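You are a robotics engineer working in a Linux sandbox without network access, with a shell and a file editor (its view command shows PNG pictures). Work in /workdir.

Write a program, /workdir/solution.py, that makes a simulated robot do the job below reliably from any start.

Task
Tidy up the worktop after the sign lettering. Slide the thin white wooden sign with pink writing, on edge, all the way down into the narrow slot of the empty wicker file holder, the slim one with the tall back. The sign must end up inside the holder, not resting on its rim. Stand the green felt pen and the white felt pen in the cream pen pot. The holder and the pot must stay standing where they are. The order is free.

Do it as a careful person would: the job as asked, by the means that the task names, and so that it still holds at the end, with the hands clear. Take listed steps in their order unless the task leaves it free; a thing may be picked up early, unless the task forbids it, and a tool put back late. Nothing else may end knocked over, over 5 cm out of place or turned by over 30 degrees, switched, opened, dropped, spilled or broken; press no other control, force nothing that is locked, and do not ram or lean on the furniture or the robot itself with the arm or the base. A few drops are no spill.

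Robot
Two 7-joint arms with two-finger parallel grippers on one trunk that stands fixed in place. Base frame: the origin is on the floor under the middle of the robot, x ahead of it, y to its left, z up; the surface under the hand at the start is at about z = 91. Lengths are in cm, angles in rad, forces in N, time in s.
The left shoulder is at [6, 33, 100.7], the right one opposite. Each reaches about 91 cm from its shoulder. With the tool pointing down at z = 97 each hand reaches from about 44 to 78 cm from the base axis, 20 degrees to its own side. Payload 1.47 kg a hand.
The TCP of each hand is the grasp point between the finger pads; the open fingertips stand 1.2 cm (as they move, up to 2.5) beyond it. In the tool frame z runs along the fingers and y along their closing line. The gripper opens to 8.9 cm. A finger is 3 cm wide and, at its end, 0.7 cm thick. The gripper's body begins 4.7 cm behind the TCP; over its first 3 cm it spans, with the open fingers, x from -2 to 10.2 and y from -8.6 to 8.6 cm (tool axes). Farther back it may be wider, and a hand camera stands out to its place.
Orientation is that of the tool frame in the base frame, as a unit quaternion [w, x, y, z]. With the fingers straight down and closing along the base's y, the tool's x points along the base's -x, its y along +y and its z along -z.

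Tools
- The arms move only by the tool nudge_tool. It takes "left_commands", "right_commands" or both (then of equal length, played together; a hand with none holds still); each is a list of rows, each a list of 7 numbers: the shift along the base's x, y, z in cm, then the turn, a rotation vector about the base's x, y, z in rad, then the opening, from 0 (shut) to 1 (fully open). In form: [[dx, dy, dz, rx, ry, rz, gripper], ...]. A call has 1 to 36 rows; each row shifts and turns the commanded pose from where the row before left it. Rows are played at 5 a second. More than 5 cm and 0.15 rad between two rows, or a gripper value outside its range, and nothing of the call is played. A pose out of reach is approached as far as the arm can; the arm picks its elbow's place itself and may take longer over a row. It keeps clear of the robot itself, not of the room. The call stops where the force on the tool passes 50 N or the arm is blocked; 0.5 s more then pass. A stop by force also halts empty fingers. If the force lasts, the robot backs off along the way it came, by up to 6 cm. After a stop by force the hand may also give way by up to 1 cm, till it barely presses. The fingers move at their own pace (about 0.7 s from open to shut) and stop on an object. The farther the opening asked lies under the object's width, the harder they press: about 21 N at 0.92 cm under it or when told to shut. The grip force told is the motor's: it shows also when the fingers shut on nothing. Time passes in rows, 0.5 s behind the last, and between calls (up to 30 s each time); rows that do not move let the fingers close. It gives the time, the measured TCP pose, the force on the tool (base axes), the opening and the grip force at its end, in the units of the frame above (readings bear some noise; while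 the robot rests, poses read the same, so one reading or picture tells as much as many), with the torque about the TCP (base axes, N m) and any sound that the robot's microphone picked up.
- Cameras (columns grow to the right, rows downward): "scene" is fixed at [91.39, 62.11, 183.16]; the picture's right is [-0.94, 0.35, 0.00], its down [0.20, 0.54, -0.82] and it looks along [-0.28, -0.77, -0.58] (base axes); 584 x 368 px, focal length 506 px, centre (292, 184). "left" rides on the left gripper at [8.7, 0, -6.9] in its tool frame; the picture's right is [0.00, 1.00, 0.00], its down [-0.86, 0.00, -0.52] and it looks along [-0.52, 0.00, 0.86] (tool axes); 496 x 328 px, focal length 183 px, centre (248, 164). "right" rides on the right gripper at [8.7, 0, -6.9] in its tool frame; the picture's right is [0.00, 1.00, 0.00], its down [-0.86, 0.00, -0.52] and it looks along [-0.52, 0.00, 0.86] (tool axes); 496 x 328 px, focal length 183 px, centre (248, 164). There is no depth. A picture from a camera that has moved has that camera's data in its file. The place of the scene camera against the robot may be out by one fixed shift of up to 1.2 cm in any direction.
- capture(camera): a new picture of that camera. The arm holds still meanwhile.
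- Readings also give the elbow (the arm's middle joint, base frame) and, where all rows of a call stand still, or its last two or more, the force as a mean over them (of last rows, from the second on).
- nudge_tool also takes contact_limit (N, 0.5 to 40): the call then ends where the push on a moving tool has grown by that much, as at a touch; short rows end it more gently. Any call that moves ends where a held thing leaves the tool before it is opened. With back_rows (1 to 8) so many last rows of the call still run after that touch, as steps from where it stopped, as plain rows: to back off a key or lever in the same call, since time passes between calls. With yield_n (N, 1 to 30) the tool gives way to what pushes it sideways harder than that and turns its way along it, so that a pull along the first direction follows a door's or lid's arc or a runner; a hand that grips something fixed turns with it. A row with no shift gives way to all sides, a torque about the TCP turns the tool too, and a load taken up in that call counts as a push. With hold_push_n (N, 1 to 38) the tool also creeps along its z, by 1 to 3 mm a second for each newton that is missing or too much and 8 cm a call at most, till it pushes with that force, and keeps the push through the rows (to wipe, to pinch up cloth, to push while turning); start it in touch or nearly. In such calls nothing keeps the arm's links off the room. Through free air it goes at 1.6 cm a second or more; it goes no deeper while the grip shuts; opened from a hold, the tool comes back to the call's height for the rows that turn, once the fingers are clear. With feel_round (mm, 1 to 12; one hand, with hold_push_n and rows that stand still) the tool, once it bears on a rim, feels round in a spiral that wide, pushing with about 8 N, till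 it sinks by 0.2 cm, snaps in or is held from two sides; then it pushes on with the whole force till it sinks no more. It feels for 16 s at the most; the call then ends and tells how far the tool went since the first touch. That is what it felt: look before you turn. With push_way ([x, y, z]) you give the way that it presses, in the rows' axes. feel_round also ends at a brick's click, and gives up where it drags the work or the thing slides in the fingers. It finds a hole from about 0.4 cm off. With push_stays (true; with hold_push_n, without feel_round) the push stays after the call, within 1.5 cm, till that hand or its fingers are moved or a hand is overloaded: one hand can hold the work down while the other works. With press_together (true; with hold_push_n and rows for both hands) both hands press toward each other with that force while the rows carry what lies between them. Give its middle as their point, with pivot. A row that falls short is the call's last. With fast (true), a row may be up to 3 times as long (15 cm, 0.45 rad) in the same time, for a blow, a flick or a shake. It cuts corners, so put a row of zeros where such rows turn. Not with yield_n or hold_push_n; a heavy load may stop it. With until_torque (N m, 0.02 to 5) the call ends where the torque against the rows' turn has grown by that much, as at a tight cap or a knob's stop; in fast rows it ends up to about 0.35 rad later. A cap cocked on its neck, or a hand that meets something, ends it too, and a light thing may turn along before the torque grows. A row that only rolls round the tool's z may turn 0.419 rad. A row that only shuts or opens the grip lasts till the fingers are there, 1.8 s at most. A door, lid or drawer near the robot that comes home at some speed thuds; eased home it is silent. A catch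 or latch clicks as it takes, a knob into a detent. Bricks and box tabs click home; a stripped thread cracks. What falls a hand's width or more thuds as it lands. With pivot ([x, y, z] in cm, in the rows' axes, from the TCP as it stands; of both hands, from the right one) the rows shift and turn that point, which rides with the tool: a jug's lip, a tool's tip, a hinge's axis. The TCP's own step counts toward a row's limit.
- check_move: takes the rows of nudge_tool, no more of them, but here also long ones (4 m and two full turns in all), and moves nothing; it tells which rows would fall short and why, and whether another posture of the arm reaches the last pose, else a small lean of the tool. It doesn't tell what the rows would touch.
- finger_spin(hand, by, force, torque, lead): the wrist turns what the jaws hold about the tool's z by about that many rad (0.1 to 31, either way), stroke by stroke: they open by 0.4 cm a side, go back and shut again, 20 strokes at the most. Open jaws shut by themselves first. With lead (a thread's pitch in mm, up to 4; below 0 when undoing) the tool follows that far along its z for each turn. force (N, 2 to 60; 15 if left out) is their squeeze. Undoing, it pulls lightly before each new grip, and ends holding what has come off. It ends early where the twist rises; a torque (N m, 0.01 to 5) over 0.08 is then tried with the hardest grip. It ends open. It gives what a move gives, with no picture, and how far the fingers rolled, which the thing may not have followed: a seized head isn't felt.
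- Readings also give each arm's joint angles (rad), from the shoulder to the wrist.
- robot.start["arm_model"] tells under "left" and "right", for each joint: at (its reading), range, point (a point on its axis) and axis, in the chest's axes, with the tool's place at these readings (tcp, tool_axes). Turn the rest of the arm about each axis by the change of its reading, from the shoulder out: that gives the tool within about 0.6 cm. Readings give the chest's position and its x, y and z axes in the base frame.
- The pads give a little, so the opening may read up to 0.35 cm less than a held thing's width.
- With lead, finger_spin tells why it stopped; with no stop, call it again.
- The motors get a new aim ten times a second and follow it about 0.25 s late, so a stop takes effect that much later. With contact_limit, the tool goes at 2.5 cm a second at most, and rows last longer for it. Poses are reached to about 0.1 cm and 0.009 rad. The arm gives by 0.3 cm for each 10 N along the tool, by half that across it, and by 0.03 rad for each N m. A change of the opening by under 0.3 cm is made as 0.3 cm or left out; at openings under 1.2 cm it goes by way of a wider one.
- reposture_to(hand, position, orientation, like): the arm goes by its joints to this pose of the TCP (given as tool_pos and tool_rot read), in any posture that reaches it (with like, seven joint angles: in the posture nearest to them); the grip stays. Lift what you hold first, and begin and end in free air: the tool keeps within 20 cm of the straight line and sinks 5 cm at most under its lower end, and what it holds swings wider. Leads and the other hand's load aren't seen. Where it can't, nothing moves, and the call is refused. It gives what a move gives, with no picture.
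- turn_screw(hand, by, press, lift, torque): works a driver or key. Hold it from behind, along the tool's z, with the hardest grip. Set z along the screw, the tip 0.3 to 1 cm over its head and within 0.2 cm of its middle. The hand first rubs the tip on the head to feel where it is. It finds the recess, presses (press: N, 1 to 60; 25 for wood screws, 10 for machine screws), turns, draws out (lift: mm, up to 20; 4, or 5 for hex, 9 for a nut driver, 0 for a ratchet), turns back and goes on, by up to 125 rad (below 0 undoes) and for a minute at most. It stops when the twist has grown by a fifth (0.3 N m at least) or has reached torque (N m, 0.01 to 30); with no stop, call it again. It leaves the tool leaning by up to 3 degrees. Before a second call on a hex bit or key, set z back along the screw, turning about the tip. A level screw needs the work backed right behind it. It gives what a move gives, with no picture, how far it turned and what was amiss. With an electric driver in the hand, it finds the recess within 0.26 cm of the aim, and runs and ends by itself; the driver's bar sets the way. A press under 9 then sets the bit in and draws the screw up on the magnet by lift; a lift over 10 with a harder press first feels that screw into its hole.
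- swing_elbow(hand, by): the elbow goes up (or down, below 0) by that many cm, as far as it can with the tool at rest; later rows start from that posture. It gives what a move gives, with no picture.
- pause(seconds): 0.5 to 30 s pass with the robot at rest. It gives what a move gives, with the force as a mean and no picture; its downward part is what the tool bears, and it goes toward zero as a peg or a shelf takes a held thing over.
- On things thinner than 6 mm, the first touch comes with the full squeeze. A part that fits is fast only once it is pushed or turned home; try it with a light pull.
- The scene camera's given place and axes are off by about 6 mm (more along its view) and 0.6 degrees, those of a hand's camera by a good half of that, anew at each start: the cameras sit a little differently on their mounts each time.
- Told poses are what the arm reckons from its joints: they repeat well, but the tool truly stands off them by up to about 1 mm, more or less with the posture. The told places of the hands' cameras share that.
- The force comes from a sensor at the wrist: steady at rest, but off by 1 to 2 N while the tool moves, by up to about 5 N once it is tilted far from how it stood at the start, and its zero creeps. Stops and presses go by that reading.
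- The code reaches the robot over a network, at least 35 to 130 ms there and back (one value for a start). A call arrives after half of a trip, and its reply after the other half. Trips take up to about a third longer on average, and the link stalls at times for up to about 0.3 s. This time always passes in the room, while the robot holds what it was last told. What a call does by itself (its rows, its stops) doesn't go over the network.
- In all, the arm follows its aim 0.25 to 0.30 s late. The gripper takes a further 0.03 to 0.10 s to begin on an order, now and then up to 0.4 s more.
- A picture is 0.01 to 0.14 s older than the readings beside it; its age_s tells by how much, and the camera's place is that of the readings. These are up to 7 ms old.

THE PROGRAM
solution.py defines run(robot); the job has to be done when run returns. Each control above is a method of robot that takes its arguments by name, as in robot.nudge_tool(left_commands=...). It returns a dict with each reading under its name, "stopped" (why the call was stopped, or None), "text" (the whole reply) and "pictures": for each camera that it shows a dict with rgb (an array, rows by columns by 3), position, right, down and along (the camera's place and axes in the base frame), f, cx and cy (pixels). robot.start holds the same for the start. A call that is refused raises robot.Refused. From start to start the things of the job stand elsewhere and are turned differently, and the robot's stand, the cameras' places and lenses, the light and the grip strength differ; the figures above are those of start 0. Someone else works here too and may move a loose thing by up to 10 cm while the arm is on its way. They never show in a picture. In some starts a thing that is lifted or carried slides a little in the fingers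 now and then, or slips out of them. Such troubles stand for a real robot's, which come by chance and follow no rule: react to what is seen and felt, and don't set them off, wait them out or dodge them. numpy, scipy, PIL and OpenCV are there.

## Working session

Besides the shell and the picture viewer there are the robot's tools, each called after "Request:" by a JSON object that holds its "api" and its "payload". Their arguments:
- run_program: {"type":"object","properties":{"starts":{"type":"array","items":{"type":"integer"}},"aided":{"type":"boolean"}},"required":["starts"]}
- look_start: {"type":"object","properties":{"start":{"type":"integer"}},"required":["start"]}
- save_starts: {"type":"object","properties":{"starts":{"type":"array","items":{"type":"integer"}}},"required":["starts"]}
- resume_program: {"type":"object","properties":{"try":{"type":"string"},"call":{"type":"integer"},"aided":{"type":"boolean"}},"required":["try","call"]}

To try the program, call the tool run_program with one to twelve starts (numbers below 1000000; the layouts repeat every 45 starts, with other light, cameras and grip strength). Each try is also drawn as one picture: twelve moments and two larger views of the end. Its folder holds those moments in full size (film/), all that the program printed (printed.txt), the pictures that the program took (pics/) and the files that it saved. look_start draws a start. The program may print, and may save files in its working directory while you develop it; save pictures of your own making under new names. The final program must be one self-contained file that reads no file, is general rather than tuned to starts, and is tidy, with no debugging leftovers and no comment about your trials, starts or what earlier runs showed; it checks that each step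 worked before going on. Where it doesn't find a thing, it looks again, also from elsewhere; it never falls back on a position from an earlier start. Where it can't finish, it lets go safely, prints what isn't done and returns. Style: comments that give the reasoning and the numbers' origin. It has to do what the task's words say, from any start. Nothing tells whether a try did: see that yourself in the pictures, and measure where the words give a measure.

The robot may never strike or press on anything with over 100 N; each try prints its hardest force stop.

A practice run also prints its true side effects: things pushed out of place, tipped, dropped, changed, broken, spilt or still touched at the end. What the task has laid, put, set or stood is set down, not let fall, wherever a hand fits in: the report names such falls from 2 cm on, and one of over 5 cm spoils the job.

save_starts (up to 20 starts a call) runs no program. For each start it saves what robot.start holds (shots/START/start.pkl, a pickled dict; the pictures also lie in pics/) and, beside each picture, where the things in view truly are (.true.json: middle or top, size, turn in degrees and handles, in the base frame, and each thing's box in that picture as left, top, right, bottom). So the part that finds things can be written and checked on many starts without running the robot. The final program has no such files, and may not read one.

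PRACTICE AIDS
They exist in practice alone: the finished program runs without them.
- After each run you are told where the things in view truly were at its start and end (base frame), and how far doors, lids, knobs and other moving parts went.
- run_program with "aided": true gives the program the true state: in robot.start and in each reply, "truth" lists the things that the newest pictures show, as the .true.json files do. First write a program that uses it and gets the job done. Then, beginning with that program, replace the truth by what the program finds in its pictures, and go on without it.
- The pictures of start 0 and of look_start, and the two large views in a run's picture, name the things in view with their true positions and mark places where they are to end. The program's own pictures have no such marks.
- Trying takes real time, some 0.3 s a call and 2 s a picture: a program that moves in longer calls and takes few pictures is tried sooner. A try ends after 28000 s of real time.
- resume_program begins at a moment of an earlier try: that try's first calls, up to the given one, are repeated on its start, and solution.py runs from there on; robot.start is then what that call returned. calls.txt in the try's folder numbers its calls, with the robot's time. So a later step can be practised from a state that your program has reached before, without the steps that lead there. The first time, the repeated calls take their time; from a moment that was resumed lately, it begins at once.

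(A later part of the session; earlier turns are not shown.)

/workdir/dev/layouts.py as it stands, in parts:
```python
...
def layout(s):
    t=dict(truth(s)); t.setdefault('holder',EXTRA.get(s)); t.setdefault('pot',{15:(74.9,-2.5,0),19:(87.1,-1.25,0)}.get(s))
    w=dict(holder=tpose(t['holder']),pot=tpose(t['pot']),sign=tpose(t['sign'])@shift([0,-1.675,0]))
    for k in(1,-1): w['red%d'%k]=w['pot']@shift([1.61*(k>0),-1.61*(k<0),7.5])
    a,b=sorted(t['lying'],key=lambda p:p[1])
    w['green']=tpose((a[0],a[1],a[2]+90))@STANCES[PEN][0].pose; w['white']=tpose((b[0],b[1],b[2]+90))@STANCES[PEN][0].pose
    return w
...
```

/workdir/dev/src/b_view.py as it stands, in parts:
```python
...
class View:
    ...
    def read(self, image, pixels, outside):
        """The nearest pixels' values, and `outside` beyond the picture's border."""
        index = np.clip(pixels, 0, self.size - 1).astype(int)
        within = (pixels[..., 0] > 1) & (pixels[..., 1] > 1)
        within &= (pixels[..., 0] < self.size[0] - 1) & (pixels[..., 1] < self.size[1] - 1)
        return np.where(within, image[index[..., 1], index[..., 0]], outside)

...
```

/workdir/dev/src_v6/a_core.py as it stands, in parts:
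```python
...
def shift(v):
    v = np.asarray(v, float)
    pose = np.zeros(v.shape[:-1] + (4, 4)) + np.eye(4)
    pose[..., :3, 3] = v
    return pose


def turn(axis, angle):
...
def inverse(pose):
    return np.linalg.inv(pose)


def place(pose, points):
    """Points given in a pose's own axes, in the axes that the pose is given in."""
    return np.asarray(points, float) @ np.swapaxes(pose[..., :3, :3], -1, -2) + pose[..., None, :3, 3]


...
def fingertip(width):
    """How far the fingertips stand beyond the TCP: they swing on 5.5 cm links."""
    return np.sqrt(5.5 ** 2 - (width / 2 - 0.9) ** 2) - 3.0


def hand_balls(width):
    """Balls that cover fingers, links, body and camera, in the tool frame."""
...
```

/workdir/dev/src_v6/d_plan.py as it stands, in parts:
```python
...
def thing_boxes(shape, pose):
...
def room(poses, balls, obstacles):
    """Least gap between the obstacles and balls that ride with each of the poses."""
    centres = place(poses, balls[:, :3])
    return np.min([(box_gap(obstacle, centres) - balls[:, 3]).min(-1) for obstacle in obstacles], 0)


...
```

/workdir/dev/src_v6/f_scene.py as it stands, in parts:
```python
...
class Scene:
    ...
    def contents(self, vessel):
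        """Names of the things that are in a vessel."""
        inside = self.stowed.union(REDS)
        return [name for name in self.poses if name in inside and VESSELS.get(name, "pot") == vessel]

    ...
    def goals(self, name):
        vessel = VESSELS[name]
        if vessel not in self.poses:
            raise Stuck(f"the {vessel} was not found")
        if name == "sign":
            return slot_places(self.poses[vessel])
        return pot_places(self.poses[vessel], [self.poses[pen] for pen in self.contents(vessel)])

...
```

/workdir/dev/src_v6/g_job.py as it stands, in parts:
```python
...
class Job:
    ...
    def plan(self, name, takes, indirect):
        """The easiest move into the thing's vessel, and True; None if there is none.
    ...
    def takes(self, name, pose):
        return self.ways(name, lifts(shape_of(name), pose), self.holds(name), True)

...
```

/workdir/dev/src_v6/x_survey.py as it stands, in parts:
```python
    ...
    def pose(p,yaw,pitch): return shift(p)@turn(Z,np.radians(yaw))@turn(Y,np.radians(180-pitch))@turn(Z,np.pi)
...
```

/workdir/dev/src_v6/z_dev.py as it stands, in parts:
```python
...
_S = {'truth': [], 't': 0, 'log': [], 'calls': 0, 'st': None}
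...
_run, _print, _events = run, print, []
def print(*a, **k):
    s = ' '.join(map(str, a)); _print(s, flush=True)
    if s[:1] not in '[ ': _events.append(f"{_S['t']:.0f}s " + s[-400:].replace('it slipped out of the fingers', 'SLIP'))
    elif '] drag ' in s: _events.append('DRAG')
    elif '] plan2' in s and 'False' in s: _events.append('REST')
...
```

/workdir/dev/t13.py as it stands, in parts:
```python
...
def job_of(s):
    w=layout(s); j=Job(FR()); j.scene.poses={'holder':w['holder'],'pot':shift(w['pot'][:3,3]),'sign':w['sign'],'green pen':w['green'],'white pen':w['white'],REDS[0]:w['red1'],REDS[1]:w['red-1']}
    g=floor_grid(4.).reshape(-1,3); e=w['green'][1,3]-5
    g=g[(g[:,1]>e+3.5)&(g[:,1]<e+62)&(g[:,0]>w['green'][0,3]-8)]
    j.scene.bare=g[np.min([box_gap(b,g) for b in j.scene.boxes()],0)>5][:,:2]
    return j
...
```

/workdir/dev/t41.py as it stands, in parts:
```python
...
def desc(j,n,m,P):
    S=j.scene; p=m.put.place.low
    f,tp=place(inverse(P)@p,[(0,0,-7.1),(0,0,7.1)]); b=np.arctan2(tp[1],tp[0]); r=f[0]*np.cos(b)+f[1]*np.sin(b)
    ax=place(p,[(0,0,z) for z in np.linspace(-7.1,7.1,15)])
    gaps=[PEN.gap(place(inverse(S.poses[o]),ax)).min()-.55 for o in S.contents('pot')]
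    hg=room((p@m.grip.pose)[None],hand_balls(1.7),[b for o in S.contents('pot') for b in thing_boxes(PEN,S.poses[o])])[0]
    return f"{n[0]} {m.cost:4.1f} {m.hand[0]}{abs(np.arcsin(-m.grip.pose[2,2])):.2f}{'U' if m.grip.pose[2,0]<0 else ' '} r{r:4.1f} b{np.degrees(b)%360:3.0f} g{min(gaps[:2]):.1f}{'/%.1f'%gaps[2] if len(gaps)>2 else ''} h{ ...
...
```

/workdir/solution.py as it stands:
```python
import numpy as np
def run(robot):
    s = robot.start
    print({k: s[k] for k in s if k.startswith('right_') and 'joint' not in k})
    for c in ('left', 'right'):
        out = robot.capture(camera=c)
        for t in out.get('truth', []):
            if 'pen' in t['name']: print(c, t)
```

```bash
cd /workdir; cat dev/mk.sh dev/final.sh; cat dev/src/a_core.py | sed -n 95,264p; cat dev/src/e_robot.py
```

```text
#!/bin/sh
cd /workdir; cat dev/src/[a-w]_*.py dev/src/z_dev.py $1 > solution.py; python -c "import ast;ast.parse(open('solution.py').read())" && (python -m pyflakes solution.py 2>/dev/null | head)
#!/bin/sh
cd /workdir; (cat dev/head.txt; cat dev/src/[a-w]_*.py | grep -v -E '^\s*note\(') > solution.py; python -c "import solution"; rm -rf __pycache__; wc -l solution.py


def box_gap(obstacle, points):
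    """Distance of points from a box, below zero inside it."""
    to_box, half = obstacle
    out = np.abs(points @ to_box[:3, :3].T + to_box[:3, 3]) - half
    beyond = np.maximum(out, 0)
    deepest = np.maximum(np.maximum(out[..., X], out[..., Y]), out[..., Z])
    return np.sqrt(np.einsum("...i,...i", beyond, beyond)) + np.minimum(deepest, 0)


# ---------------------------------------------------------------- the arms
# Link lengths as in robot.start["arm_model"]; the left arm counts its odd joints backward.
SHOULDER = {"left": np.array([6.0, 33.0, 100.7]), "right": np.array([6.0, -33.0, 100.7])}
SENSE = {"left": np.array([-1.0, 1, -1, 1, -1, 1, -1]), "right": np.ones(7)}
UPPER, FORE, WRIST = np.array([5.25, 0, 29.3]), np.array([-7.75, 0, 34.25]), np.array([-7.6, 0, 24.7])
NONE = np.zeros(3)
CHAIN = ((NONE, Z), (NONE, Y), (NONE, Z), (UPPER, Y), (FORE, Z), (NONE, Y), (WRIST, Z))
# Joint ranges used here. They end short of the stops, of the straight elbow (0.4)
# and of the bends at which the hand would meet its own arm.
Q_LOW = np.array([-2.9, -1.9, -2.9, 0.58, -2.9, -1.45, -2.85])
Q_HIGH = np.array([2.9, 1.9, 2.9, 2.75, 2.9, 2.6, 2.85])
FULL_OPEN = 8.88

# Balls (x, y, z, radius) that cover the links, keyed by the joint whose frame they ride in.
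# They are sized on pictures of the robot and err on the large side.
LINK_BALLS = {
    2: np.array([(0, 0, 9, 10.5), (0, 0, 16, 9), (1.5, 0, 23, 8)]),
    3: np.array([(0, 0, 0, 9.5), (-5, 0, 5, 8.5), (-7.75, 0, 12, 6), (-7.75, 0, 17, 6),
                 (-7.75, 0, 22, 6.5), (-7.75, 0, 28, 7)]),
    5: np.array([(0, 0, 0, 7.3), (-3.5, 0, 1, 6.3), (-7.6, 0, -0.5, 5.3), (-7.6, 0, 4, 5)]),
}
# The same links and the hand as boxes, for the arm that stands still.
LINK_BOXES = {2: ((-9, -11, -8), (12, 11, 36)), 3: ((-14, -9, -7), (6, 9, 40)),
              5: ((-13, -8, -7), (6, 8, 10)), 6: ((-11.5, -8.7, -16), (6, 8.7, 2.5))}
MAST = box(np.eye(4), (-15, -5, 70), (-5, 5, 200))  # the post between the shoulders


def joint_frames(hand, q):
    q = np.asarray(q, float) * SENSE[hand]
    frames, pose = [], shift(SHOULDER[hand])
    for i, (offset, axis) in enumerate(CHAIN):
        pose = pose @ shift(offset) @ turn(axis, q[..., i])
        frames.append(pose)
    return frames


def tool_at(hand, q):
    return joint_frames(hand, q)[6] @ turn(Z, np.pi)


def postures(hand, pose, count=58):
    """All joint angles that reach a tool pose, easiest first, for `count` angles of the last joint.

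    That angle fixes the wrist, the wrist's distance fixes the elbow's bend, and the
    remaining joints follow with two choices each at wrist and shoulder.
    """
    q7 = np.linspace(Q_LOW[6], Q_HIGH[6], count)
    wrist = pose @ turn(Z, np.pi - q7) @ shift(-WRIST)
    home = place(inverse(wrist), [SHOULDER[hand]])[:, 0]
    a, b = np.linalg.norm(UPPER), np.linalg.norm(FORE)
    cosine = ((home ** 2).sum(1) - a * a - b * b) / (2 * a * b)
    q4 = np.arccos(np.clip(cosine, -1, 1)) + np.arccos(UPPER @ FORE / (a * b))
    back = -FORE - place(turn(Y, -q4), [UPPER])[:, 0]
    ratio = back[:, Z] / np.hypot(home[:, X], home[:, Z])
    solved = (np.abs(cosine) < 1) & (np.abs(ratio) < 1)
    found = [np.zeros((0, 7))]
    for bend in (1, -1) if solved.any() else ():
        q6 = bend * np.arccos(np.clip(ratio, -1, 1)) - np.arctan2(home[:, X], home[:, Z])
        bent = place(turn(Y, q6), home[:, None])[:, 0]
        q5 = np.arctan2(back[:, Y], back[:, X]) - np.arctan2(bent[:, Y], bent[:, X])
        upper = wrist @ turn(Y, -q6) @ turn(Z, -q5) @ turn(Y, -q4)
        for lean in (1, -1):
            q1 = np.arctan2(lean * upper[:, 1, 2], lean * upper[:, 0, 2])
            q2 = lean * np.arccos(np.clip(upper[:, 2, 2], -1, 1))
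            q3 = np.arctan2(lean * upper[:, 2, 1], -lean * upper[:, 2, 0])
            q = np.stack([q1, q2, q3, q4, q5, q6, q7], 1)
            q = ((q + np.pi) % (2 * np.pi) - np.pi) * SENSE[hand]
            found.append(q[solved & in_range(q)])
    found = np.concatenate(found)
    return found[np.argsort(strain(found))]


def stretch(hand, tools):
    """The least distance from shoulder to wrist with which tool poses can be reached."""
    home = place(inverse(tools), [SHOULDER[hand]])[..., 0, :]
    return np.hypot(np.hypot(home[..., X], home[..., Y]) + WRIST[X], home[..., Z] + WRIST[Z])


def in_range(q):
    return ((q >= Q_LOW) & (q <= Q_HIGH)).all(-1)


def strain(q):
    """How awkward a posture is: near the ends of the ranges, stretched, or twisted."""
    near_end = np.maximum(0.5 - np.minimum(q - Q_LOW, Q_HIGH - q), 0)
    straight_wrist = np.maximum(0.3 - np.abs(q[..., 5]), 0)
    twisted = q ** 2 @ np.array([0.25, 0.05, 0.3, 0, 0.1, 0, 0.05])
    return 10 * (near_end ** 2).sum(-1) + 8 * straight_wrist ** 2 + twisted


def follow(hand, q, goal, steps):
    """The postures passed on a straight move to a pose, and whether it gets there.

    The controller takes the smallest joint change for each step, and so does this.
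    """
    path = [q]
    for left in list(range(steps, 0, -1)) + [1]:
        frames = joint_frames(hand, q)
        tool = frames[6] @ turn(Z, np.pi)
        error = np.concatenate(difference(tool, goal), -1) / left
        axes = np.stack([f[..., :3, axis] for f, (_, axis) in zip(frames, CHAIN)], -2) * SENSE[hand][:, None]
        levers = tool[..., None, :3, 3] - np.stack([f[..., :3, 3] for f in frames], -2)
        effect = np.concatenate([np.cross(axes, levers), axes], -1)
        square = np.swapaxes(effect, -1, -2) @ effect + 1e-4 * np.eye(6)
        q = q + np.clip((effect @ np.linalg.solve(square, error[..., None]))[..., 0], -0.4, 0.4)
        path.append(q)
    path = np.stack(path, -2)
    distance, angle = apart(tool_at(hand, q), goal)
    return path, (distance < 0.1) & (angle < 0.01) & in_range(path[..., 1:, :]).all(-1)


def fingertip(width):
    """How far the fingertips stand beyond the TCP: they swing on 5.5 cm links."""
    return np.sqrt(5.5 ** 2 - (width / 2 - 0.9) ** 2) - 3.0


def hand_balls(width):
    """Balls that cover fingers, links, body and camera, in the tool frame."""
    tip = fingertip(width)
    balls = [(0, 0, -16, 4.8), (9.2, 0, -7.7, 2.5), (6, 0, -10.5, 1.4), (-4.2, 0, -9.3, 2.9)]
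    for side in (1, -1):
        balls += [(0, side * 2.4, -6, 3), (0, side * 2, -9.5, 3.6), (0, side * 1.7, -12.5, 4),
                  (0, side * (4.2 + 0.3 * width), tip - 7.3, 1.9), (0, side * (width / 2 + 1.8), tip - 5.9, 1.6)]
        # A finger is 0.7 cm thick for its last 1.8 cm, and 1.3 cm up to its link.
        for xs, out, back, radius in (((-1.05, 0, 1.05), 0.33, (0.5, 1.4), 0.5), ((-0.8, 0.8), 0.62, (2.4, 3.5), 0.75),
                                      ((-0.7, 0.7), 1.0, (4.7,), 0.95)):
            balls += [(x, side * (width / 2 + out), tip - z, radius) for x in xs for z in back]
    return np.array(balls)


def arm_balls(hand, q, on_tool):
    """Centres and radii of all balls of an arm; `on_tool` are those that ride with the tool."""
    frames = joint_frames(hand, q)
    parts = [(frames[i], balls) for i, balls in LINK_BALLS.items()]
    parts.append((frames[6] @ turn(Z, np.pi), on_tool))
    return (np.concatenate([place(frame, balls[:, :3]) for frame, balls in parts], -2),
            np.concatenate([balls[:, 3] for _, balls in parts]))


def arm_boxes(hand, q):
    frames = joint_frames(hand, q)
    return [box(frames[i], *corners) for i, corners in LINK_BOXES.items()]


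def clearance(hand, q, on_tool, obstacles):
    """Least gap between an arm and the obstacles, the mast and its own foot.

    Fingers have to come very near the worktop, so there each ball only has to
    stay off by a share of its size; one that does not makes the gap negative.
    """
    centres, radii = arm_balls(hand, q, on_tool)
    height = centres[..., Z] - 1.15 * radii - TOP
    gap = np.where(height < 0, height, np.inf)
    gap[..., 0] = np.inf  # the shoulder is behind the worktop's edge
    for obstacle in obstacles + [MAST]:
        gap = np.minimum(gap, box_gap(obstacle, centres) - radii)
    foot = box(shift(SHOULDER[hand]), (-10, -12, -30), (10, 12, 10))
    outer = slice(len(LINK_BALLS[2]) + len(LINK_BALLS[3]), None)
    return np.minimum(gap.min(-1), (box_gap(foot, centres[..., outer, :]) - radii[outer]).min(-1))


# ---------------------------------------------------------------- driving the robot

SHUT = 0.15  # fingers closer than this hold nothing: the thinnest grip reads 0.4 cm


class Arms:
    """The robot's controls, with the latest readings and what each hand is told to do."""

    def __init__(self, robot):
        self.robot, self.readings = robot, robot.start
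        self.asked = dict.fromkeys(HANDS, FULL_OPEN)
        self.holding = None  # the hand that holds something
        self.mounts = {name: np.zeros(6) for name in ("scene",) + HANDS}

    def joints(self, hand):
        return np.array(self.readings[hand + "_joint angles"], float)

    def width(self, hand):
        return float(self.readings[hand + "_opening"])

    def tool(self, hand):
        w, x, y, z = self.readings[hand + "_tool_rot"]
        pose = shift(self.readings[hand + "_tool_pos"])
        pose[:3, :3] = Rotation.from_quat([x, y, z, w]).as_matrix()
        return pose

    def view(self, name, picture=None):
        if picture is None:
            picture = self.robot.capture(camera=name)["pictures"][name]
        balls = [arm_balls(hand, self.joints(hand), hand_balls(self.width(hand))) for hand in HANDS]
        return View(name, picture, self.mounts, [np.concatenate(part) for part in zip(*balls)])

    def views(self):
        return [self.view(name) for name in self.mounts]

    def _call(self, control, **arguments):
        """Runs a control and tells why it was stopped, if it was."""
        try:
            self.readings = getattr(self.robot, control)(**arguments)
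        except self.robot.Refused as refusal:
            raise Trouble(f"{control} was refused: {refusal}") from None
        if self.holding and self.width(self.holding) < SHUT:  # fingers told to shut do so once the thing is gone
            self.holding = None
            raise Trouble("it slipped out of the fingers")
        return self.readings["stopped"]

    def wait(self, seconds):
        self._call("pause", seconds=seconds)

    def set_fingers(self, hand, width):
        self.asked[hand] = width
        self._call("nudge_tool", **{hand + "_commands": [[0.0] * 6 + [width / FULL_OPEN]] * 3})

    def straight(self, hand, goal, step=1.5, touch=None):
        """A straight move in rows of `step` cm. With `touch` (N) it ends at a touch; tells if it was stopped."""
        way, spin = difference(self.tool(hand), goal)
        count = int(max(np.linalg.norm(way) / step, np.linalg.norm(spin) / (0.05 * step))) + 1
        row = (np.r_[way, spin] / count).tolist() + [self.asked[hand] / FULL_OPEN]
        options = {"contact_limit": touch} if touch else {}
        for done in range(0, count, 36):
            if self._call("nudge_tool", **{hand + "_commands": [row] * min(count - done, 36)}, **options):
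                return True
        return False

    def wipe(self, hand, way):
        """Moves along a level way at 2.5 cm a second or a little more, pressing down with 5 N."""
        count = min(int(np.linalg.norm(way) / 0.5) + 1, 36)
        row = (way / count).tolist() + [0.0, 0.0, 0.0, self.asked[hand] / FULL_OPEN]
        self._call("nudge_tool", **{hand + "_commands": [row] * count}, hold_push_n=5, push_way=[0, 0, -1])

    def along(self, hand, way):
        """Goes through postures in steps so short that the arm keeps to the line between them.

        A load moves at most 4 cm a step, which keeps it too slow to be flung far if it slips.
        """
        for start, end in zip(way, way[1:]):
            count = int(np.abs(end - start).max() / 0.6) + 1
            if hand == self.holding:
                passed = tool_at(hand, np.linspace(start, end, 11))[:, :3, 3]
                length = np.linalg.norm(np.diff(passed, axis=0), axis=1).sum()
                count = int(max(np.abs(end - start).max() / 0.3, length / 4)) + 1
            for q in np.linspace(start, end, count + 1)[1:]:
                pose = tool_at(hand, q)
                x, y, z, w = Rotation.from_matrix(pose[:3, :3]).as_quat().tolist()
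                stopped = self._call("reposture_to", hand=hand, position=pose[:3, 3].tolist(),
                                     orientation=[w, x, y, z], like=q.tolist())
                if stopped:
                    raise Trouble(f"the {hand} arm was stopped: {stopped}")
```

```bash
cd /workdir; cat > dev/x13.py <<'E'

# logs, at each release in the pot, the fingers' gap to the pens as thought and as true
_let_go = Job.let_go
def _true_pens():
    T = {tuple(np.round(t['centre'], 1)): t for e in _S['log'][-3:] for t in e['truth'] if t['name'] == 'felt pen' and 'centre' in t}
    return [t for t in T.values() if min(t['tilt'], 180 - t['tilt']) < 50]
def _lg(self):
    hand, name = self.arms.holding, self.carried
    if name != 'sign' and 'pot' in self.scene.poses:
        tool = self.arms.tool(hand); balls = hand_balls(self.grip.loose)
        thought = {n: (self.scene.poses[n][:2, 3].round(1).tolist(), round(float(room(tool[None], balls, thing_boxes(PEN, self.scene.poses[n]))[0]), 2)) for n in self.scene.contents('pot')}
        true = [(t['centre'][:2], t['tilt'], round(float(room(tool[None], balls, thing_boxes(PEN, shift(t['centre'])))[0]), 2)) for t in _true_pens() if t['tilt'] < 2]
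        _events.append(f'GAP {thought} TRUE {true}')
    _let_go(self)
Job.let_go = _lg
E
sh dev/mk.sh dev/x13.py; python - <<'E'
import sys; sys.path.insert(0,'/workdir')
from solution import *
tool=shift([79.81,-1.11,105.27]); w,x,y,z=[-0.095,0.889,0.085,0.439]; tool[:3,:3]=Rotation.from_quat([x,y,z,w]).as_matrix()
for wd in (1.08,1.64,2.0,2.4):
    print(wd, room(tool[None],hand_balls(wd),thing_boxes(PEN,shift((80.6,1.8,98.5)))))
E
```

```text
1.08 [0.47]
1.64 [0.22]
2.0 [0.07]
2.4 [-0.11]
```

Request:
{"api": "run_program", "payload": {"starts": [1016], "aided": true}}

```text
start 1016: the program ran to its end; ended at 473 s after 366 calls; force stops 0; side effects: none; picture: runs/039_start1016/film.png
truly, at the start (base frame, cm): felt pen middle [60.5, -16.0, 91.5], turned 0.0 degrees; band pot top [82.2, 2.2, 91.4], turned -169.0 degrees; felt pen middle [57.0, -12.1, 91.5], turned 0.0 degrees; wooden plaque middle [67.9, 23.8, 98.7], turned 100.0 degrees
truly, at the end (base frame, cm): felt pen middle [84.7, 1.3, 98.5], turned 155.0 degrees; band pot top [82.2, 2.2, 91.4], turned -169.0 degrees; felt pen middle [81.6, -0.2, 98.5], turned -1.0 degrees; wooden plaque middle [87.1, 17.1, 99.3], turned 28.0 degrees
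truly, parts that move: peninsula cupboard door turns from 0 (shut) to 88 (open) degrees: 0 at the start, 0 to 0 on the way, 0 at the end
                                                                                                                                                                                                                                                                                                                                                                                                                                                                                                                                                                                                                                                                                                                                                                                                                                                                                                                                                                                                                                                                                                                                                                                                                                                                                                                                                                                                                                                                                                                                                                                                                                                                                                                                                                                                                                                                                                                                                                                                                                                                                                                                                                                           GAP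 {'red pen 1': ([80.5, 2.0], 1.66), 'red pen 2': ([82.1, 3.7], 1.68)} TRUE [([80.6, 1.9], 0, 1.47), ([81.9, 3.8], 0, 1.89)]|173s The white pen: the white pen has been moved by 6 cm.|335s The white pen: SLIP.|GAP {'green pen': ([84.1, 1.0], 2.9), 'red pen 1': ([82.2, 3.7], 2.98), 'red pen 2': ([80.6, 2.1], 1.03)} TRUE [([80.6, 1.9], 0, 0.88), ([81.9, 3.8], 0, 2.94)] 
END  cpu 60 pics 108
```

```bash
cd /workdir; sh dev/final.sh; cat dev/t30.py; echo ------; cat dev/t41.py; echo ------; cat dev/t28.py; echo -----; cat dev/lib.py | head -80
```

```text
1689 solution.py
exec(open('/workdir/dev/t13.py').read().split("if __name__")[0])
def prep(s):
    j=job_of(s); S=j.scene; g=floor_grid(1.0)[...,:2]; e=S.poses['green pen'][1,3]-5.6
    S.inland=np.minimum(np.minimum(g[...,1]-e,e+67-g[...,1]),92-remoteness(g)); j.e=e
    return j
def solve(j,n):
    S=j.scene; out=[]
    for leg in range(4):
        try:
            if p:=j.plan(n,j.takes(n,S.poses[n]),True) or (n!='sign' and (out.append('skew') or j.plan(n,j.skew_takes(n),True))):
                m,final=p; S.poses[n]=m.put.place.low
                out.append(f"{'put' if final else 'rest'}{m.cost:.0f}")
                if final: return True,out
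            else:
                h,g,v=j.plan_drag(n); S.poses[n]=v.place.high; out.append(f'drag{np.linalg.norm((v.place.high-v.place.low)[:3,3]):.0f}')
        except Stuck: break
    return False,out
def case(kind,seed):
        r=np.random.default_rng(seed); s=seed%45; j=prep(s); S=j.scene
        while True:
            if kind=='sign':
                n='sign'; t=min(r.uniform(size=2)); a,b=S.poses[n],S.poses['holder']
                yaw=np.arctan2(a[1,0],a[0,0])+t*r.uniform(-2,2)+r.normal(0,.2); k=1 if r.uniform()<.75 else 2
                p=a[:3,3]*(1-t)+b[:3,3]*t+np.r_[r.normal(0,3+4*t,2),0]
                P=shift(p)@turn(Z,yaw)@shift((0,-6 if k==1 else 6,0))@STANCES[SIGN][k].pose; W=[n]
            else:
                n='white pen'; t=r.uniform(.3,1); a,b=S.poses[n],S.poses['pot']; k=0
                p=a[:3,3]*(1-t)+b[:3,3]*t+np.r_[r.normal(0,3+7*t,2),0]; p[2]=TOP
                P=shift(p)@turn(Z,r.uniform(0,6.3))@STANCES[PEN][0].pose; W=[n,'green pen']
            B=thing_balls(shape_of(n),np.eye(4)); gap=room(P,B,S.boxes(W)); c=place(P,B[:,:3]).mean(0)
            if gap>-0.4 and j.e+1<c[1]<j.e+66: break
        S.poses[n]=P
        for pen in ('green pen','white pen'):
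            if pen!=n:
                G=S.goals(pen); S.poses[pen]=min(G,key=lambda p:p.cost).low; S.stowed.add(pen)
        return j,n,k,c,gap
if __name__=='__main__':
    for seed in (range(int(sys.argv[2]),int(sys.argv[3])) if sys.argv[2]!='-' else map(int,sys.argv[3:])):
        j,n,k,c,gap=case(sys.argv[1],seed)
        t0=time.time(); ok,out=solve(j,n)
        print(seed,'OK ' if ok else 'BAD',f'k{k} d{remoteness(c):.0f} gap{gap:.1f}',' '.join(out),f'{time.time()-t0:.0f}s',flush=True)
------
exec(open('/workdir/dev/t13.py').read().split("def one")[0])
def desc(j,n,m,P):
    S=j.scene; p=m.put.place.low
    f,tp=place(inverse(P)@p,[(0,0,-7.1),(0,0,7.1)]); b=np.arctan2(tp[1],tp[0]); r=f[0]*np.cos(b)+f[1]*np.sin(b)
    ax=place(p,[(0,0,z) for z in np.linspace(-7.1,7.1,15)])
    gaps=[PEN.gap(place(inverse(S.poses[o]),ax)).min()-.55 for o in S.contents('pot')]
    hg=room((p@m.grip.pose)[None],hand_balls(1.7),[b for o in S.contents('pot') for b in thing_boxes(PEN,S.poses[o])])[0]
    return f"{n[0]} {m.cost:4.1f} {m.hand[0]}{abs(np.arcsin(-m.grip.pose[2,2])):.2f}{'U' if m.grip.pose[2,0]<0 else ' '} r{r:4.1f} b{np.degrees(b)%360:3.0f} g{min(gaps[:2]):.1f}{'/%.1f'%gaps[2] if len(gaps)>2 else ''} h{hg:.1f}"
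def one(s):
    j=job_of(s); S=j.scene; out=[]; P=layout(s)['pot']; t=time.time()
    for n in 'green pen','white pen':
        p=j.plan(n,j.takes(n,S.poses[n]),False)
        if not p: out.append('NONE'); continue
        out.append(desc(j,n,p[0],P)); S.poses[n]=p[0].put.place.low; S.stowed.add(n)
    return f"{s:2d} "+' | '.join(out)+f' {time.time()-t:.0f}s'
if __name__=='__main__':
    import multiprocessing as mp
    with mp.Pool(2) as pool:
        for r in pool.imap(one,list(map(int,sys.argv[1:]))): print(r,flush=True)
------
exec(open('/workdir/dev/lib.py').read())
for run in sys.argv[1:]:
    L=pickle.load(open(run+'/log.pkl','rb')); last=None; print(run)
    pot=None
    for e in L:
        for t in e['truth']:
            if t['name']=='pen pot' and 'centre' in t: pot=np.array(t['centre'])
        P=[t for t in e['truth'] if t['name']=='felt pen' and 'centre' in t and t['centre'][2]>95 and pot is not None and np.linalg.norm((t['centre']-pot)[:2])<5]
        s=' | '.join(f"{np.round(t['centre']-pot,1)[:3]} t{min(t['tilt'],180-t['tilt']):.0f}" for t in P)
        if s!=last and len(P)>=2 and e['name']=='scene': print('  ',e['call'],s); last=s
-----
import sys,glob,time; sys.path.insert(0,'/workdir/dev')
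from common import truth,load,grid,pickle,Image
for _f in sorted(glob.glob('/workdir/dev/src/[a-w]_*.py')): exec(compile(open(_f).read(),_f,'exec'))
np.set_printoptions(precision=2,suppress=True,linewidth=200)
def rballs(st):
    b=[arm_balls(h,st[h+'_joint angles'],hand_balls(st[h+'_opening'])) for h in HANDS]
    return np.vstack([x[0] for x in b]),np.concatenate([x[1] for x in b])
def views_of(run):
    L=pickle.load(open(run+'/log.pkl','rb')); mounts={c:np.zeros(6) for c in('scene','left','right')}
    return [View(e['name'],e['pic'],mounts,rballs(e['st'])) for e in L],mounts,L
def save(ims,n): Image.fromarray(grid([np.clip(i,0,255).astype(np.uint8) for i in ims],n)).save('/workdir/dev/m.png')
def cached(run):
    import os
    V,M,L=views_of(run); f=run+'/mounts.pkl'
    if os.path.exists(f): M.update(pickle.load(open(f,'rb')))
    else: calibrate(V[:10],M); pickle.dump(M,open(f,'wb'))
    return V,M,L
def xyyaw(T): return np.r_[T[:2,3],np.degrees(np.arctan2(T[1,0],T[0,0]))]
def tpose(t): return shift([t[0],t[1],91])@turn(Z,np.radians(t[2]))
def wrap(a): return (a+180)%360-180
def overlay(v,things,k=2,centre=None,size=(160,120)):
    if centre is None: x0,y0,w,h=0,0,*v.size
    else: u=v.project(np.array(centre,float)); w,h=size; x0,y0=u[0]-w/2,u[1]-h/2
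    im=cv2.warpAffine(v.rgb.astype(np.uint8),np.array([[k,0,-k*x0+(k-1)/2],[0,k,-k*y0+(k-1)/2]],float),(int(w*k),int(h*k)),flags=cv2.INTER_CUBIC)
    for shape,pose in things:
        p,_,_=shape.outline(pose,v.camera()[:3,3])
        for u in (v.project(p)-[x0,y0])*k-.5:
            if abs(u).max()<1e4: cv2.circle(im,tuple((u*16).astype(int)),12,(255,0,255),-1,cv2.LINE_AA,4)
    return im
def note(*a): pass
```

```bash
cd /workdir; cat dev/t13.py | head -50; (time timeout 560 python dev/t41.py $(seq 0 44)) > /tmp/t41_base.txt 2>&1; cat /tmp/t41_base.txt
```

```text
exec(open('/workdir/dev/lib.py').read()); exec(open('/workdir/dev/layouts.py').read())
class FR:
    start={'left_joint angles':PARK,'right_joint angles':PARK}
exec(open('/workdir/dev/src/g_job.py').read())
def job_of(s):
    w=layout(s); j=Job(FR()); j.scene.poses={'holder':w['holder'],'pot':shift(w['pot'][:3,3]),'sign':w['sign'],'green pen':w['green'],'white pen':w['white'],REDS[0]:w['red1'],REDS[1]:w['red-1']}
    g=floor_grid(4.).reshape(-1,3); e=w['green'][1,3]-5
    g=g[(g[:,1]>e+3.5)&(g[:,1]<e+62)&(g[:,0]>w['green'][0,3]-8)]
    j.scene.bare=g[np.min([box_gap(b,g) for b in j.scene.boxes()],0)>5][:,:2]
    return j
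def one(s):
    j=job_of(s); S=j.scene; out=[]; P=layout(s)['pot']
    for n in('white pen','green pen'):
      for leg in range(2):
        t=time.time()
        p=j.plan(n,j.takes(n,S.poses[n]),True)
        if not p: out.append(f'{n[:5]} NONE'); break
        m,final=p; S.poses[n]=m.put.place.low
        f,tp=place(inverse(P)@S.poses[n],[(0,0,-7.1),(0,0,7.1)]); b=np.arctan2(tp[1],tp[0]); r=f[0]*np.cos(b)+f[1]*np.sin(b)
        ax=place(S.poses[n],[(0,0,z) for z in np.linspace(-7.1,7.1,15)])
        gaps=[PEN.gap(place(inverse(S.poses[o]),ax)).min()-.55 for o in S.contents('pot')]
        out.append(f"{n[0]} {m.cost:4.1f} {m.hand[0]} {'U' if m.grip.pose[2,0]<0 else ' '} r{r:4.1f} b{np.degrees(b)%360:3.0f} g{min(gaps[:2]):.1f}{'/%.1f'%gaps[2] if len(gaps)>2 else ''}{'' if final else ' REST'} {time.time()-t:.0f}s")
        if final: S.stowed.add(n); break
    return f"{s:2d} "+' | '.join(out)
if __name__=='__main__':
    import multiprocessing as mp
    with mp.Pool(2) as pool:
        for r in pool.imap(one,list(map(int,sys.argv[1:]))): print(r,flush=True)
 0 g  2.4 r0.00  r 1.2 b172 g1.0 h1.6 | w  2.9 r0.00  r 1.2 b 82 g0.6/1.6 h1.1 13s
 1 g  2.4 r0.25  r 1.2 b169 g1.0 h1.2 | w  2.0 r0.25  r 1.2 b 79 g0.6/1.5 h1.2 14s
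 2 g  2.2 r0.00  r 1.2 b177 g0.9 h1.5 | w  1.9 r0.00  r 1.2 b 87 g0.6/1.6 h2.6 22s
 3 g  2.4 r0.25  r 1.2 b 83 g0.8 h1.4 | w  1.7 r0.25  r 1.2 b173 g0.6/1.0 h1.6 15s
 4 g  1.9 r0.00  r 1.2 b 81 g0.8 h1.2 | w  1.9 r0.25  r 1.2 b171 g0.6/1.0 h2.1 18s
 5 g  3.9 r0.00  r 1.2 b121 g1.4 h1.4 | w  3.0 r0.25  r 1.2 b196 g0.4/0.6 h1.5 16s
 6 g  2.1 r0.25  r 1.2 b178 g0.9 h2.4 | w  2.4 r0.25  r 1.2 b 88 g0.6/1.6 h2.4 14s
 7 g  2.2 r0.25  r 1.2 b166 g1.1 h2.7 | w  2.1 r0.25  r 1.2 b 91 g0.4/1.6 h2.2 17s
 8 g  2.5 r0.00  r 1.2 b173 g1.0 h1.5 | w  2.1 r0.25  r 1.2 b 98 g0.4/1.7 h2.3 16s
 9 g  2.5 r0.25  r 1.2 b169 g1.0 h3.4 | w  2.6 r0.25  r 1.2 b 79 g0.6/1.5 h1.5 10s
10 g  2.1 r0.00  r 1.2 b 81 g0.8 h1.2 | w  2.4 r0.25  r 1.2 b171 g0.6/1.0 h2.6 11s
11 g  2.1 r0.00  r 1.2 b170 g1.0 h1.0 | w  2.7 r0.00  r 1.2 b 80 g0.6/1.6 h2.3 18s
12 g  2.3 r0.25  r 1.2 b174 g0.9 h2.1 | w  2.0 r0.25  r 1.2 b 84 g0.5/1.6 h3.0 15s
13 g  3.2 r0.00  r 1.2 b159 g1.2 h1.6 | w  2.5 r0.00  r 1.2 b 84 g0.4/1.6 h1.4 13s
14 g  2.1 r0.00  r 1.2 b 84 g0.8 h1.3 | w  1.8 r0.00  r 1.2 b174 g0.6/0.9 h1.8 17s
15 g  5.3 r0.00U r 1.2 b135 g1.5 h0.9 | w  5.1 r0.25  r 1.6 b210 g0.7/0.5 h1.3 7s
16 g  2.9 r0.25  r 1.2 b165 g1.1 h1.1 | w  2.7 r0.00  r 1.2 b 75 g0.6/1.5 h1.4 13s
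17 g  2.8 r0.25  r 1.2 b157 g1.3 h3.3 | w  4.9 r0.50  r 1.2 b 82 g0.4/1.6 h0.9 8s
18 g  4.1 r0.00  r 1.2 b143 g1.5 h1.2 | w  4.4 r0.00  r 1.2 b 68 g0.4/1.6 h1.2 12s
19 g  2.4 r0.00  r 1.2 b 90 g0.9 h1.4 | w  2.3 r0.25  r 1.2 b180 g0.6/0.8 h2.4 10s
20 g  3.1 r0.00U r 1.2 b 83 g0.8 h1.9 | w  3.4 r0.25  r 1.2 b173 g0.6/1.0 h2.0 17s
21 g  2.2 r0.00  r 1.2 b178 g0.9 h1.4 | w  1.9 r0.00  r 1.2 b 88 g0.6/1.6 h1.4 19s
22 g  2.1 r0.25  r 1.2 b166 g1.1 h2.5 | w  2.5 r0.00  r 1.2 b 76 g0.6/1.5 h1.3 10s
23 g  1.9 r0.00  r 1.2 b 92 g1.0 h1.2 | w  2.1 r0.25  r 1.2 b182 g0.6/0.8 h1.9 22s
24 g  2.1 r0.25  r 1.2 b169 g1.0 h2.6 | w  2.0 r0.25  r 1.2 b 94 g0.4/1.7 h2.2 11s
25 g  3.7 r0.25  r 1.2 b 84 g0.8 h0.9 | w  2.8 r0.25  r 1.2 b174 g0.5/0.9 h1.3 11s
26 g  4.0 r0.00  r 1.2 b154 g1.3 h1.5 | w  2.6 r0.25  r 1.2 b 79 g0.4/1.5 h1.2 12s
27 g  4.7 r0.00  r 1.2 b176 g0.9 h1.1 | w  4.9 r0.00  r 1.2 b 86 g0.6/1.6 h0.4 13s
28 g 10.5 r0.50  r 1.6 b212 g0.5 h0.5 | w 12.8 r0.25  r 1.6 b317 g0.1/0.2 h1.3 4s
29 g  2.4 r0.25  r 1.2 b180 g0.8 h1.3 | w  1.8 r0.25  r 1.2 b 90 g0.6/1.6 h1.5 13s
30 g  2.9 r0.25  r 1.2 b185 g0.7 h1.4 | w  3.4 l0.25U r 1.2 b 95 g0.6/1.7 h2.5 19s
31 g  2.5 r0.00  r 1.2 b166 g1.1 h1.7 | w  2.2 r0.25  r 1.2 b 91 g0.4/1.6 h1.1 9s
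32 g  2.4 r0.00  r 1.2 b 81 g0.8 h1.2 | w  1.7 r0.25  r 1.2 b171 g0.6/1.0 h1.6 17s
33 g  3.2 r0.00  r 1.2 b159 g1.2 h1.6 | w  2.6 r0.00  r 1.2 b 84 g0.4/1.6 h1.6 12s
34 g  2.6 r0.25  r 1.2 b176 g0.9 h2.1 | w  2.1 r0.00  r 1.2 b 86 g0.5/1.6 h1.3 17s
35 g  2.1 r0.25  r 1.2 b182 g0.8 h2.4 | w  2.9 r0.00U r 1.2 b 92 g0.6/1.6 h1.4 9s
36 g  2.5 r0.25  r 1.2 b170 g1.0 h1.6 | w  2.4 r0.00  r 1.2 b 80 g0.6/1.6 h1.3 16s
37 g  2.1 r0.25  r 1.2 b 90 g0.9 h2.0 | w  2.2 r0.00  r 1.2 b180 g0.6/0.8 h1.7 13s
38 g  5.0 r0.00  r 1.2 b136 g1.5 h1.0 | w  4.6 r0.25  r 1.6 b 76 g0.3/1.9 h1.1 7s
39 g  2.5 r0.25  r 1.2 b174 g0.9 h1.4 | w  1.8 r0.25  r 1.2 b 84 g0.6/1.6 h1.3 9s
40 g  1.8 r0.00  r 1.2 b 83 g0.8 h1.2 | w  1.8 r0.25  r 1.2 b173 g0.6/1.0 h3.0 12s
41 g  2.4 r0.00  r 1.2 b 86 g0.9 h1.3 | w  2.6 r0.00  r 1.2 b176 g0.6/0.9 h2.0 17s
42 g 10.6 r0.00  r 1.6 b103 g1.4 h0.8 | w  8.4 r0.00  r-0.0 b 58 g0.3/0.5 h0.8 6s
43 g  3.7 r0.25  r 1.2 b 97 g1.1 h1.3 | w  2.9 r0.25  r 1.2 b172 g0.4/1.0 h1.4 10s
44 g  4.1 r0.25  r 1.2 b 90 g0.9 h1.1 | w  4.6 r0.25  r 0.7 b195 g0.5/0.5 h0.8 11s

real	5m2.686s
user	8m54.868s
sys	0m27.709s
```

```bash
cd /workdir; cat > dev/t61.py <<'E'
exec(open('/workdir/dev/t41.py').read().split("def one")[0])
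def swung(grip,a):
    pads=grip.pose@shift((0,0,fingertip(1.0)-0.9))
    best=None
    for s in (a,-a):   # the pen turns toward the fingers' line
        P=inverse(pads@turn(Y,s)@inverse(pads))@grip.pose
        if best is None or P[2,2]<best[2,2]: best=P
    return grip.at(best)
def one(s):
    j=job_of(s); S=j.scene; out=[]; P=layout(s)['pot']; t=time.time()
    n='green pen'
    G=j.goals(n); j.goals=lambda n:G
    p=j.plan(n,j.takes(n,S.poses[n]),False); m=p[0]
    out.append(f'{m.put.cost:.1f}')
    S.poses[n]=m.put.place.high
    for a in (0.3,0.6,1.0,1.4):
        g=swung(m.grip,a); tk={(m.hand,g):[Visit(None,0,m.put.high,None)]}
        d=j.plan(n,tk,len(sys.argv[1])>1)
        if not d: out.append('NONE'); continue
        if not d[1]: out.append(f'REST {d[0].cost:.1f}'); continue
        out.append(desc(j,n,d[0],P)[2:]+f' p{d[0].put.cost:.1f}')
    return f"{s:2d} "+' | '.join(out)+f' {time.time()-t:.0f}s'
if __name__=='__main__':
    import multiprocessing as mp
    with mp.Pool(2) as pool:
        for r in pool.imap(one,list(map(int,sys.argv[2:]))): print(r,flush=True)
E
timeout 570 python dev/t61.py d $(seq 0 44)
```

```text
Traceback (most recent call last):
  File "/workdir/dev/t61.py", line 1, in <module>
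    exec(open('/workdir/dev/t41.py').read().split("def one")[0])
    ~~~~^^^^^^^^^^^^^^^^^^^^^^^^^^^^^^^^^^^^^^^^^^^^^^^^^^^^^^^^
  File "<string>", line 1
    exec(open('/workdir/dev/t13.py').read().split("
                                                  ^
SyntaxError: unterminated string literal (detected at line 1)
```

```bash
cd /workdir; sed -i '1s/.*/exec(open("\/workdir\/dev\/t41.py").read().split("\\ndef one")[0])/' dev/t61.py; timeout 570 python dev/t61.py d $(seq 0 44)
```

```text
 0 1.4 |  1.8 r0.30  r 1.2 b172 g1.0 h1.9 p1.4 |  1.5 r0.60  r 1.2 b172 g1.0 h1.8 p1.1 |  1.2 r1.00  r 1.2 b172 g1.0 h1.5 p0.7 |  3.9 r1.40  r 1.2 b202 g0.5 h0.9 p3.1 8s
 1 1.1 |  1.8 r0.55  r 1.2 b154 g1.3 h1.2 p1.5 |  5.4 r0.85  r 1.6 b 64 g0.6 h1.1 p5.2 | 11.0 r1.25  r 0.7 b 49 g0.1 h0.6 p10.5 | NONE 8s
 2 1.2 |  1.2 r0.30  r 1.2 b 87 g0.9 h2.0 p1.0 |  1.5 r0.60  r 1.2 b177 g0.9 h1.4 p0.7 |  1.3 r1.00  r 1.2 b 87 g0.9 h1.5 p0.6 |  5.2 r1.40  r 0.7 b 72 g0.5 h1.3 p4.2 14s
 3 1.2 |  1.5 r0.55  r 1.2 b 98 g1.1 h1.5 p1.2 |  2.2 r0.85  r 1.2 b188 g0.7 h2.0 p2.0 |  4.5 r1.25  r 0.7 b203 g0.4 h1.3 p4.1 | NONE 10s
 4 0.9 |  1.9 r0.30  r 1.2 b 96 g1.0 h1.6 p1.5 |  1.5 r0.60  r 1.2 b 81 g0.8 h1.1 p1.0 |  2.0 r1.00  r 1.2 b186 g0.7 h1.5 p1.6 |  7.0 r1.40  r 0.0 b201 g0.4 h1.5 p6.3 12s
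 5 2.4 |  3.7 r0.30  r 1.2 b121 g1.4 h1.4 p2.8 |  3.2 r0.60  r 1.2 b136 g1.5 h1.3 p2.6 |  7.1 r1.00  r 1.2 b196 g0.6 h1.1 p6.4 | NONE 11s
 6 0.7 |  1.4 r0.55  r 1.2 b 88 g0.9 h1.9 p0.9 |  0.9 r0.85  r 1.2 b 88 g0.9 h2.1 p0.5 | NONE | NONE 10s
 7 0.9 |  1.5 r0.55  r 1.2 b166 g1.1 h2.4 p1.3 |  2.1 r0.85  r 1.2 b 91 g0.9 h2.7 p1.7 | NONE | NONE 11s
 8 0.9 |  1.0 r0.30  r 1.2 b 83 g0.8 h2.1 p0.9 |  1.3 r0.60  r 1.2 b173 g1.0 h1.7 p0.9 |  1.1 r1.00  r 1.2 b 83 g0.8 h2.1 p0.6 | NONE 12s
 9 1.0 |  1.5 r0.55  r 1.2 b169 g1.0 h2.6 p1.2 |  2.3 r0.85  r 1.2 b154 g1.3 h3.2 p1.7 | NONE | NONE 7s
10 1.0 |  1.3 r0.30  r 1.2 b186 g0.7 h2.1 p1.1 |  1.9 r0.60  r 1.2 b 96 g1.0 h1.7 p1.6 |  2.4 r1.00  r 1.2 b186 g0.7 h1.8 p1.9 | NONE 8s
11 1.2 |  1.5 r0.30  r 1.2 b 80 g0.7 h1.8 p1.3 |  1.5 r0.60  r 1.2 b170 g1.0 h1.3 p0.8 |  1.4 r1.00  r 1.2 b 80 g0.7 h1.3 p0.9 |  2.8 r1.40  r 1.2 b 80 g0.7 h1.2 p1.9 12s
12 0.8 |  1.4 r0.55  r 1.2 b174 g0.9 h1.7 p0.9 |  1.1 r0.85  r 1.2 b 84 g0.8 h2.2 p0.8 |  6.7 r1.25  r 0.0 b 99 g0.5 h2.7 p6.2 | NONE 11s
13 1.9 |  2.7 r0.30  r 1.2 b144 g1.4 h1.2 p2.6 |  4.0 r0.60  r 1.2 b129 g1.5 h1.1 p3.6 |  9.3 r1.00  r 1.6 b 54 g0.4 h0.6 p8.7 | NONE 9s
14 1.4 |  2.2 r0.30  r 1.2 b 99 g1.1 h1.0 p2.1 |  2.7 r0.60  r 1.2 b114 g1.3 h1.1 p2.3 |  2.8 r1.00  r 1.2 b189 g0.7 h1.4 p2.3 |  9.7 r1.40  r 0.7 b219 g0.1 h0.5 p9.1 9s
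15 3.2 |  5.1 r0.30U r 1.2 b135 g1.5 h0.9 p4.1 |  5.3 r0.60U r 1.2 b195 g0.6 h1.3 p4.9 |  6.7 r1.00U r 0.7 b195 g0.5 h1.4 p5.8 | NONE 5s
16 1.2 |  2.0 r0.55  r 1.2 b150 g1.4 h1.1 p1.9 |  2.4 r0.85  r 1.2 b 90 g0.9 h1.6 p2.2 |  6.8 r1.25  r 0.7 b 60 g0.3 h0.9 p6.3 | NONE 8s
17 1.3 |  1.9 r0.55  r 1.2 b 82 g0.8 h1.8 p1.4 |  1.6 r0.85  r 1.2 b172 g1.0 h2.6 p1.0 | NONE | NONE 7s
18 2.8 |  4.5 r0.30  r 1.2 b128 g1.5 h1.5 p4.4 |  3.6 r0.60  r 1.2 b158 g1.2 h0.8 p2.6 |  2.3 r1.00  r 1.2 b173 g1.0 h1.0 p1.7 | NONE 7s
19 1.2 |  1.2 r0.30  r 1.2 b180 g0.8 h2.0 p0.9 |  1.5 r0.60  r 1.2 b180 g0.8 h2.2 p1.1 | NONE | NONE 7s
20 1.1 |  1.4 r0.30U r 1.2 b173 g1.0 h2.9 p1.2 |  1.4 r0.60U r 1.2 b 83 g0.8 h1.5 p1.0 |  1.3 r1.00U r 1.2 b 83 g0.8 h1.3 p0.8 |  2.2 r1.40U r 1.2 b 83 g0.8 h1.6 p1.4 14s
21 1.4 |  1.8 r0.30  r 1.2 b178 g0.9 h1.9 p1.4 |  1.6 r0.60  r 1.2 b178 g0.9 h1.2 p1.2 |  1.3 r1.00  r 1.2 b178 g0.9 h1.3 p0.8 |  1.6 r1.40  r 1.2 b178 g0.9 h1.3 p0.9 12s
22 0.9 |  1.1 r0.55  r 1.2 b181 g0.8 h1.6 p0.8 |  1.0 r0.85  r 1.2 b 91 g0.9 h2.4 p0.8 | NONE | NONE 7s
23 0.9 |  1.3 r0.30  r 1.2 b182 g0.8 h2.0 p1.1 |  1.4 r0.60  r 1.2 b 92 g1.0 h1.4 p0.9 |  1.1 r1.00  r 1.2 b182 g0.8 h1.4 p0.6 |  3.5 r1.40  r 0.7 b197 g0.5 h1.4 p2.7 14s
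24 0.9 |  1.6 r0.55  r 1.2 b 94 g1.0 h3.0 p1.4 |  3.2 r0.85  r 1.2 b 94 g1.0 h2.8 p2.8 | NONE | NONE 8s
25 1.7 |  1.7 r0.55  r 1.2 b 84 g0.8 h1.0 p1.4 |  1.6 r0.85  r 1.2 b174 g0.9 h1.5 p0.7 |  5.1 r1.25  r 1.2 b204 g0.4 h0.8 p4.2 | NONE 6s
26 2.6 |  3.8 r0.30  r 1.2 b139 g1.5 h1.1 p3.6 |  8.7 r0.60  r 1.2 b109 g1.2 h1.2 p8.2 | NONE | NONE 8s
27 3.9 |  4.7 r0.30  r 1.2 b176 g0.9 h0.7 p4.5 |  6.1 r0.60  r 1.2 b191 g0.6 h0.7 p5.7 | NONE | NONE 8s
28 8.0 | NONE | NONE | NONE | NONE 3s
29 1.0 |  1.1 r0.55  r 1.2 b165 g1.1 h1.4 p0.9 |  2.0 r0.85  r 1.2 b150 g1.4 h1.2 p1.6 |  4.3 r1.25  r 1.2 b 75 g0.6 h1.2 p3.8 | NONE 9s
30 1.3 |  1.9 r0.55  r 1.2 b 95 g1.0 h1.8 p1.3 |  1.5 r0.85  r 1.2 b 95 g1.0 h1.5 p0.8 |  1.5 r1.25  r 1.2 b185 g0.7 h1.7 p0.7 |  3.9 r1.49U r 0.7 b185 g0.6 h1.7 p2.8 14s
31 1.3 |  1.9 r0.30  r 1.2 b166 g1.1 h0.9 p1.6 |  3.6 r0.60  r 1.2 b136 g1.5 h1.3 p3.2 |  6.8 r1.00  r 1.2 b 61 g0.3 h0.9 p6.2 | NONE 6s
32 1.4 |  2.5 r0.30  r 1.2 b 96 g1.0 h1.1 p2.1 |  1.5 r0.60  r 1.2 b 96 g1.0 h1.4 p1.1 |  2.4 r1.00  r 1.2 b186 g0.7 h1.5 p2.0 |  6.6 r1.40  r 0.7 b216 g0.2 h0.9 p6.0 11s
33 1.7 |  2.8 r0.30  r 1.2 b144 g1.4 h1.2 p2.5 |  5.2 r0.60  r 1.2 b129 g1.5 h1.1 p4.7 | 10.2 r1.00  r 1.2 b 54 g0.2 h0.7 p9.6 | NONE 8s
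34 0.9 |  1.5 r0.55  r 1.2 b176 g0.9 h1.7 p0.9 |  0.9 r0.85  r 1.2 b176 g0.9 h1.7 p0.5 |  0.8 r1.25  r 1.2 b 86 g0.9 h2.5 p0.3 |  8.2 r1.49U r-0.0 b101 g0.5 h1.6 p7.1 13s
35 0.8 |  1.5 r0.55  r 1.2 b167 g1.1 h2.6 p1.3 |  1.0 r0.85  r 1.2 b 92 g1.0 h2.5 p0.7 | NONE | NONE 6s
36 1.2 |  1.6 r0.55  r 1.2 b 80 g0.7 h1.2 p1.1 |  1.5 r0.85  r 1.2 b 95 g1.0 h1.5 p0.7 |  1.3 r1.25  r 1.2 b170 g1.0 h1.8 p0.5 |  3.7 r1.49U r 0.7 b185 g0.6 h1.5 p2.7 13s
37 0.9 |  1.4 r0.55  r 1.2 b 90 g0.9 h1.7 p1.0 |  0.9 r0.85  r 1.2 b180 g0.8 h2.7 p0.7 | NONE | NONE 8s
38 3.7 |  5.2 r0.30  r 1.2 b121 g1.4 h1.4 p4.8 |  9.9 r0.60  r 1.2 b106 g1.2 h1.2 p9.3 | NONE | NONE 5s
39 1.1 |  1.9 r0.55  r 1.2 b159 g1.2 h1.3 p1.7 |  5.3 r0.85  r 1.6 b 69 g0.7 h1.3 p5.1 | NONE | NONE 6s
40 0.9 |  1.4 r0.30  r 1.2 b188 g0.7 h2.3 p1.3 |  1.3 r0.60  r 1.2 b 83 g0.8 h1.5 p0.9 |  1.8 r1.00  r 1.2 b188 g0.7 h2.0 p1.2 | NONE 9s
41 1.1 |  1.1 r0.30  r 1.2 b176 g0.9 h2.1 p1.1 |  1.2 r0.60  r 1.2 b176 g0.9 h1.9 p1.0 |  1.0 r1.00  r 1.2 b176 g0.9 h1.6 p0.7 |  1.0 r1.40  r 1.2 b176 g0.9 h2.0 p0.4 13s
42 9.3 | 10.3 r0.30  r 1.2 b 73 g0.6 h1.0 p10.1 | 14.1 r0.60  r 0.7 b 58 g0.3 h0.6 p13.8 | NONE | NONE 4s
43 1.6 |  2.2 r0.55  r 1.2 b112 g1.3 h1.2 p2.0 |  3.4 r0.85  r 1.2 b142 g1.5 h1.2 p3.2 |  7.5 r1.25  r 1.2 b202 g0.5 h0.9 p7.1 | NONE 6s
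44 2.7 |  3.9 r0.55  r 1.2 b 75 g0.6 h0.8 p3.7 | 11.4 r0.85  r 1.6 b 60 g0.5 h0.3 p11.0 | NONE | NONE 6s
```

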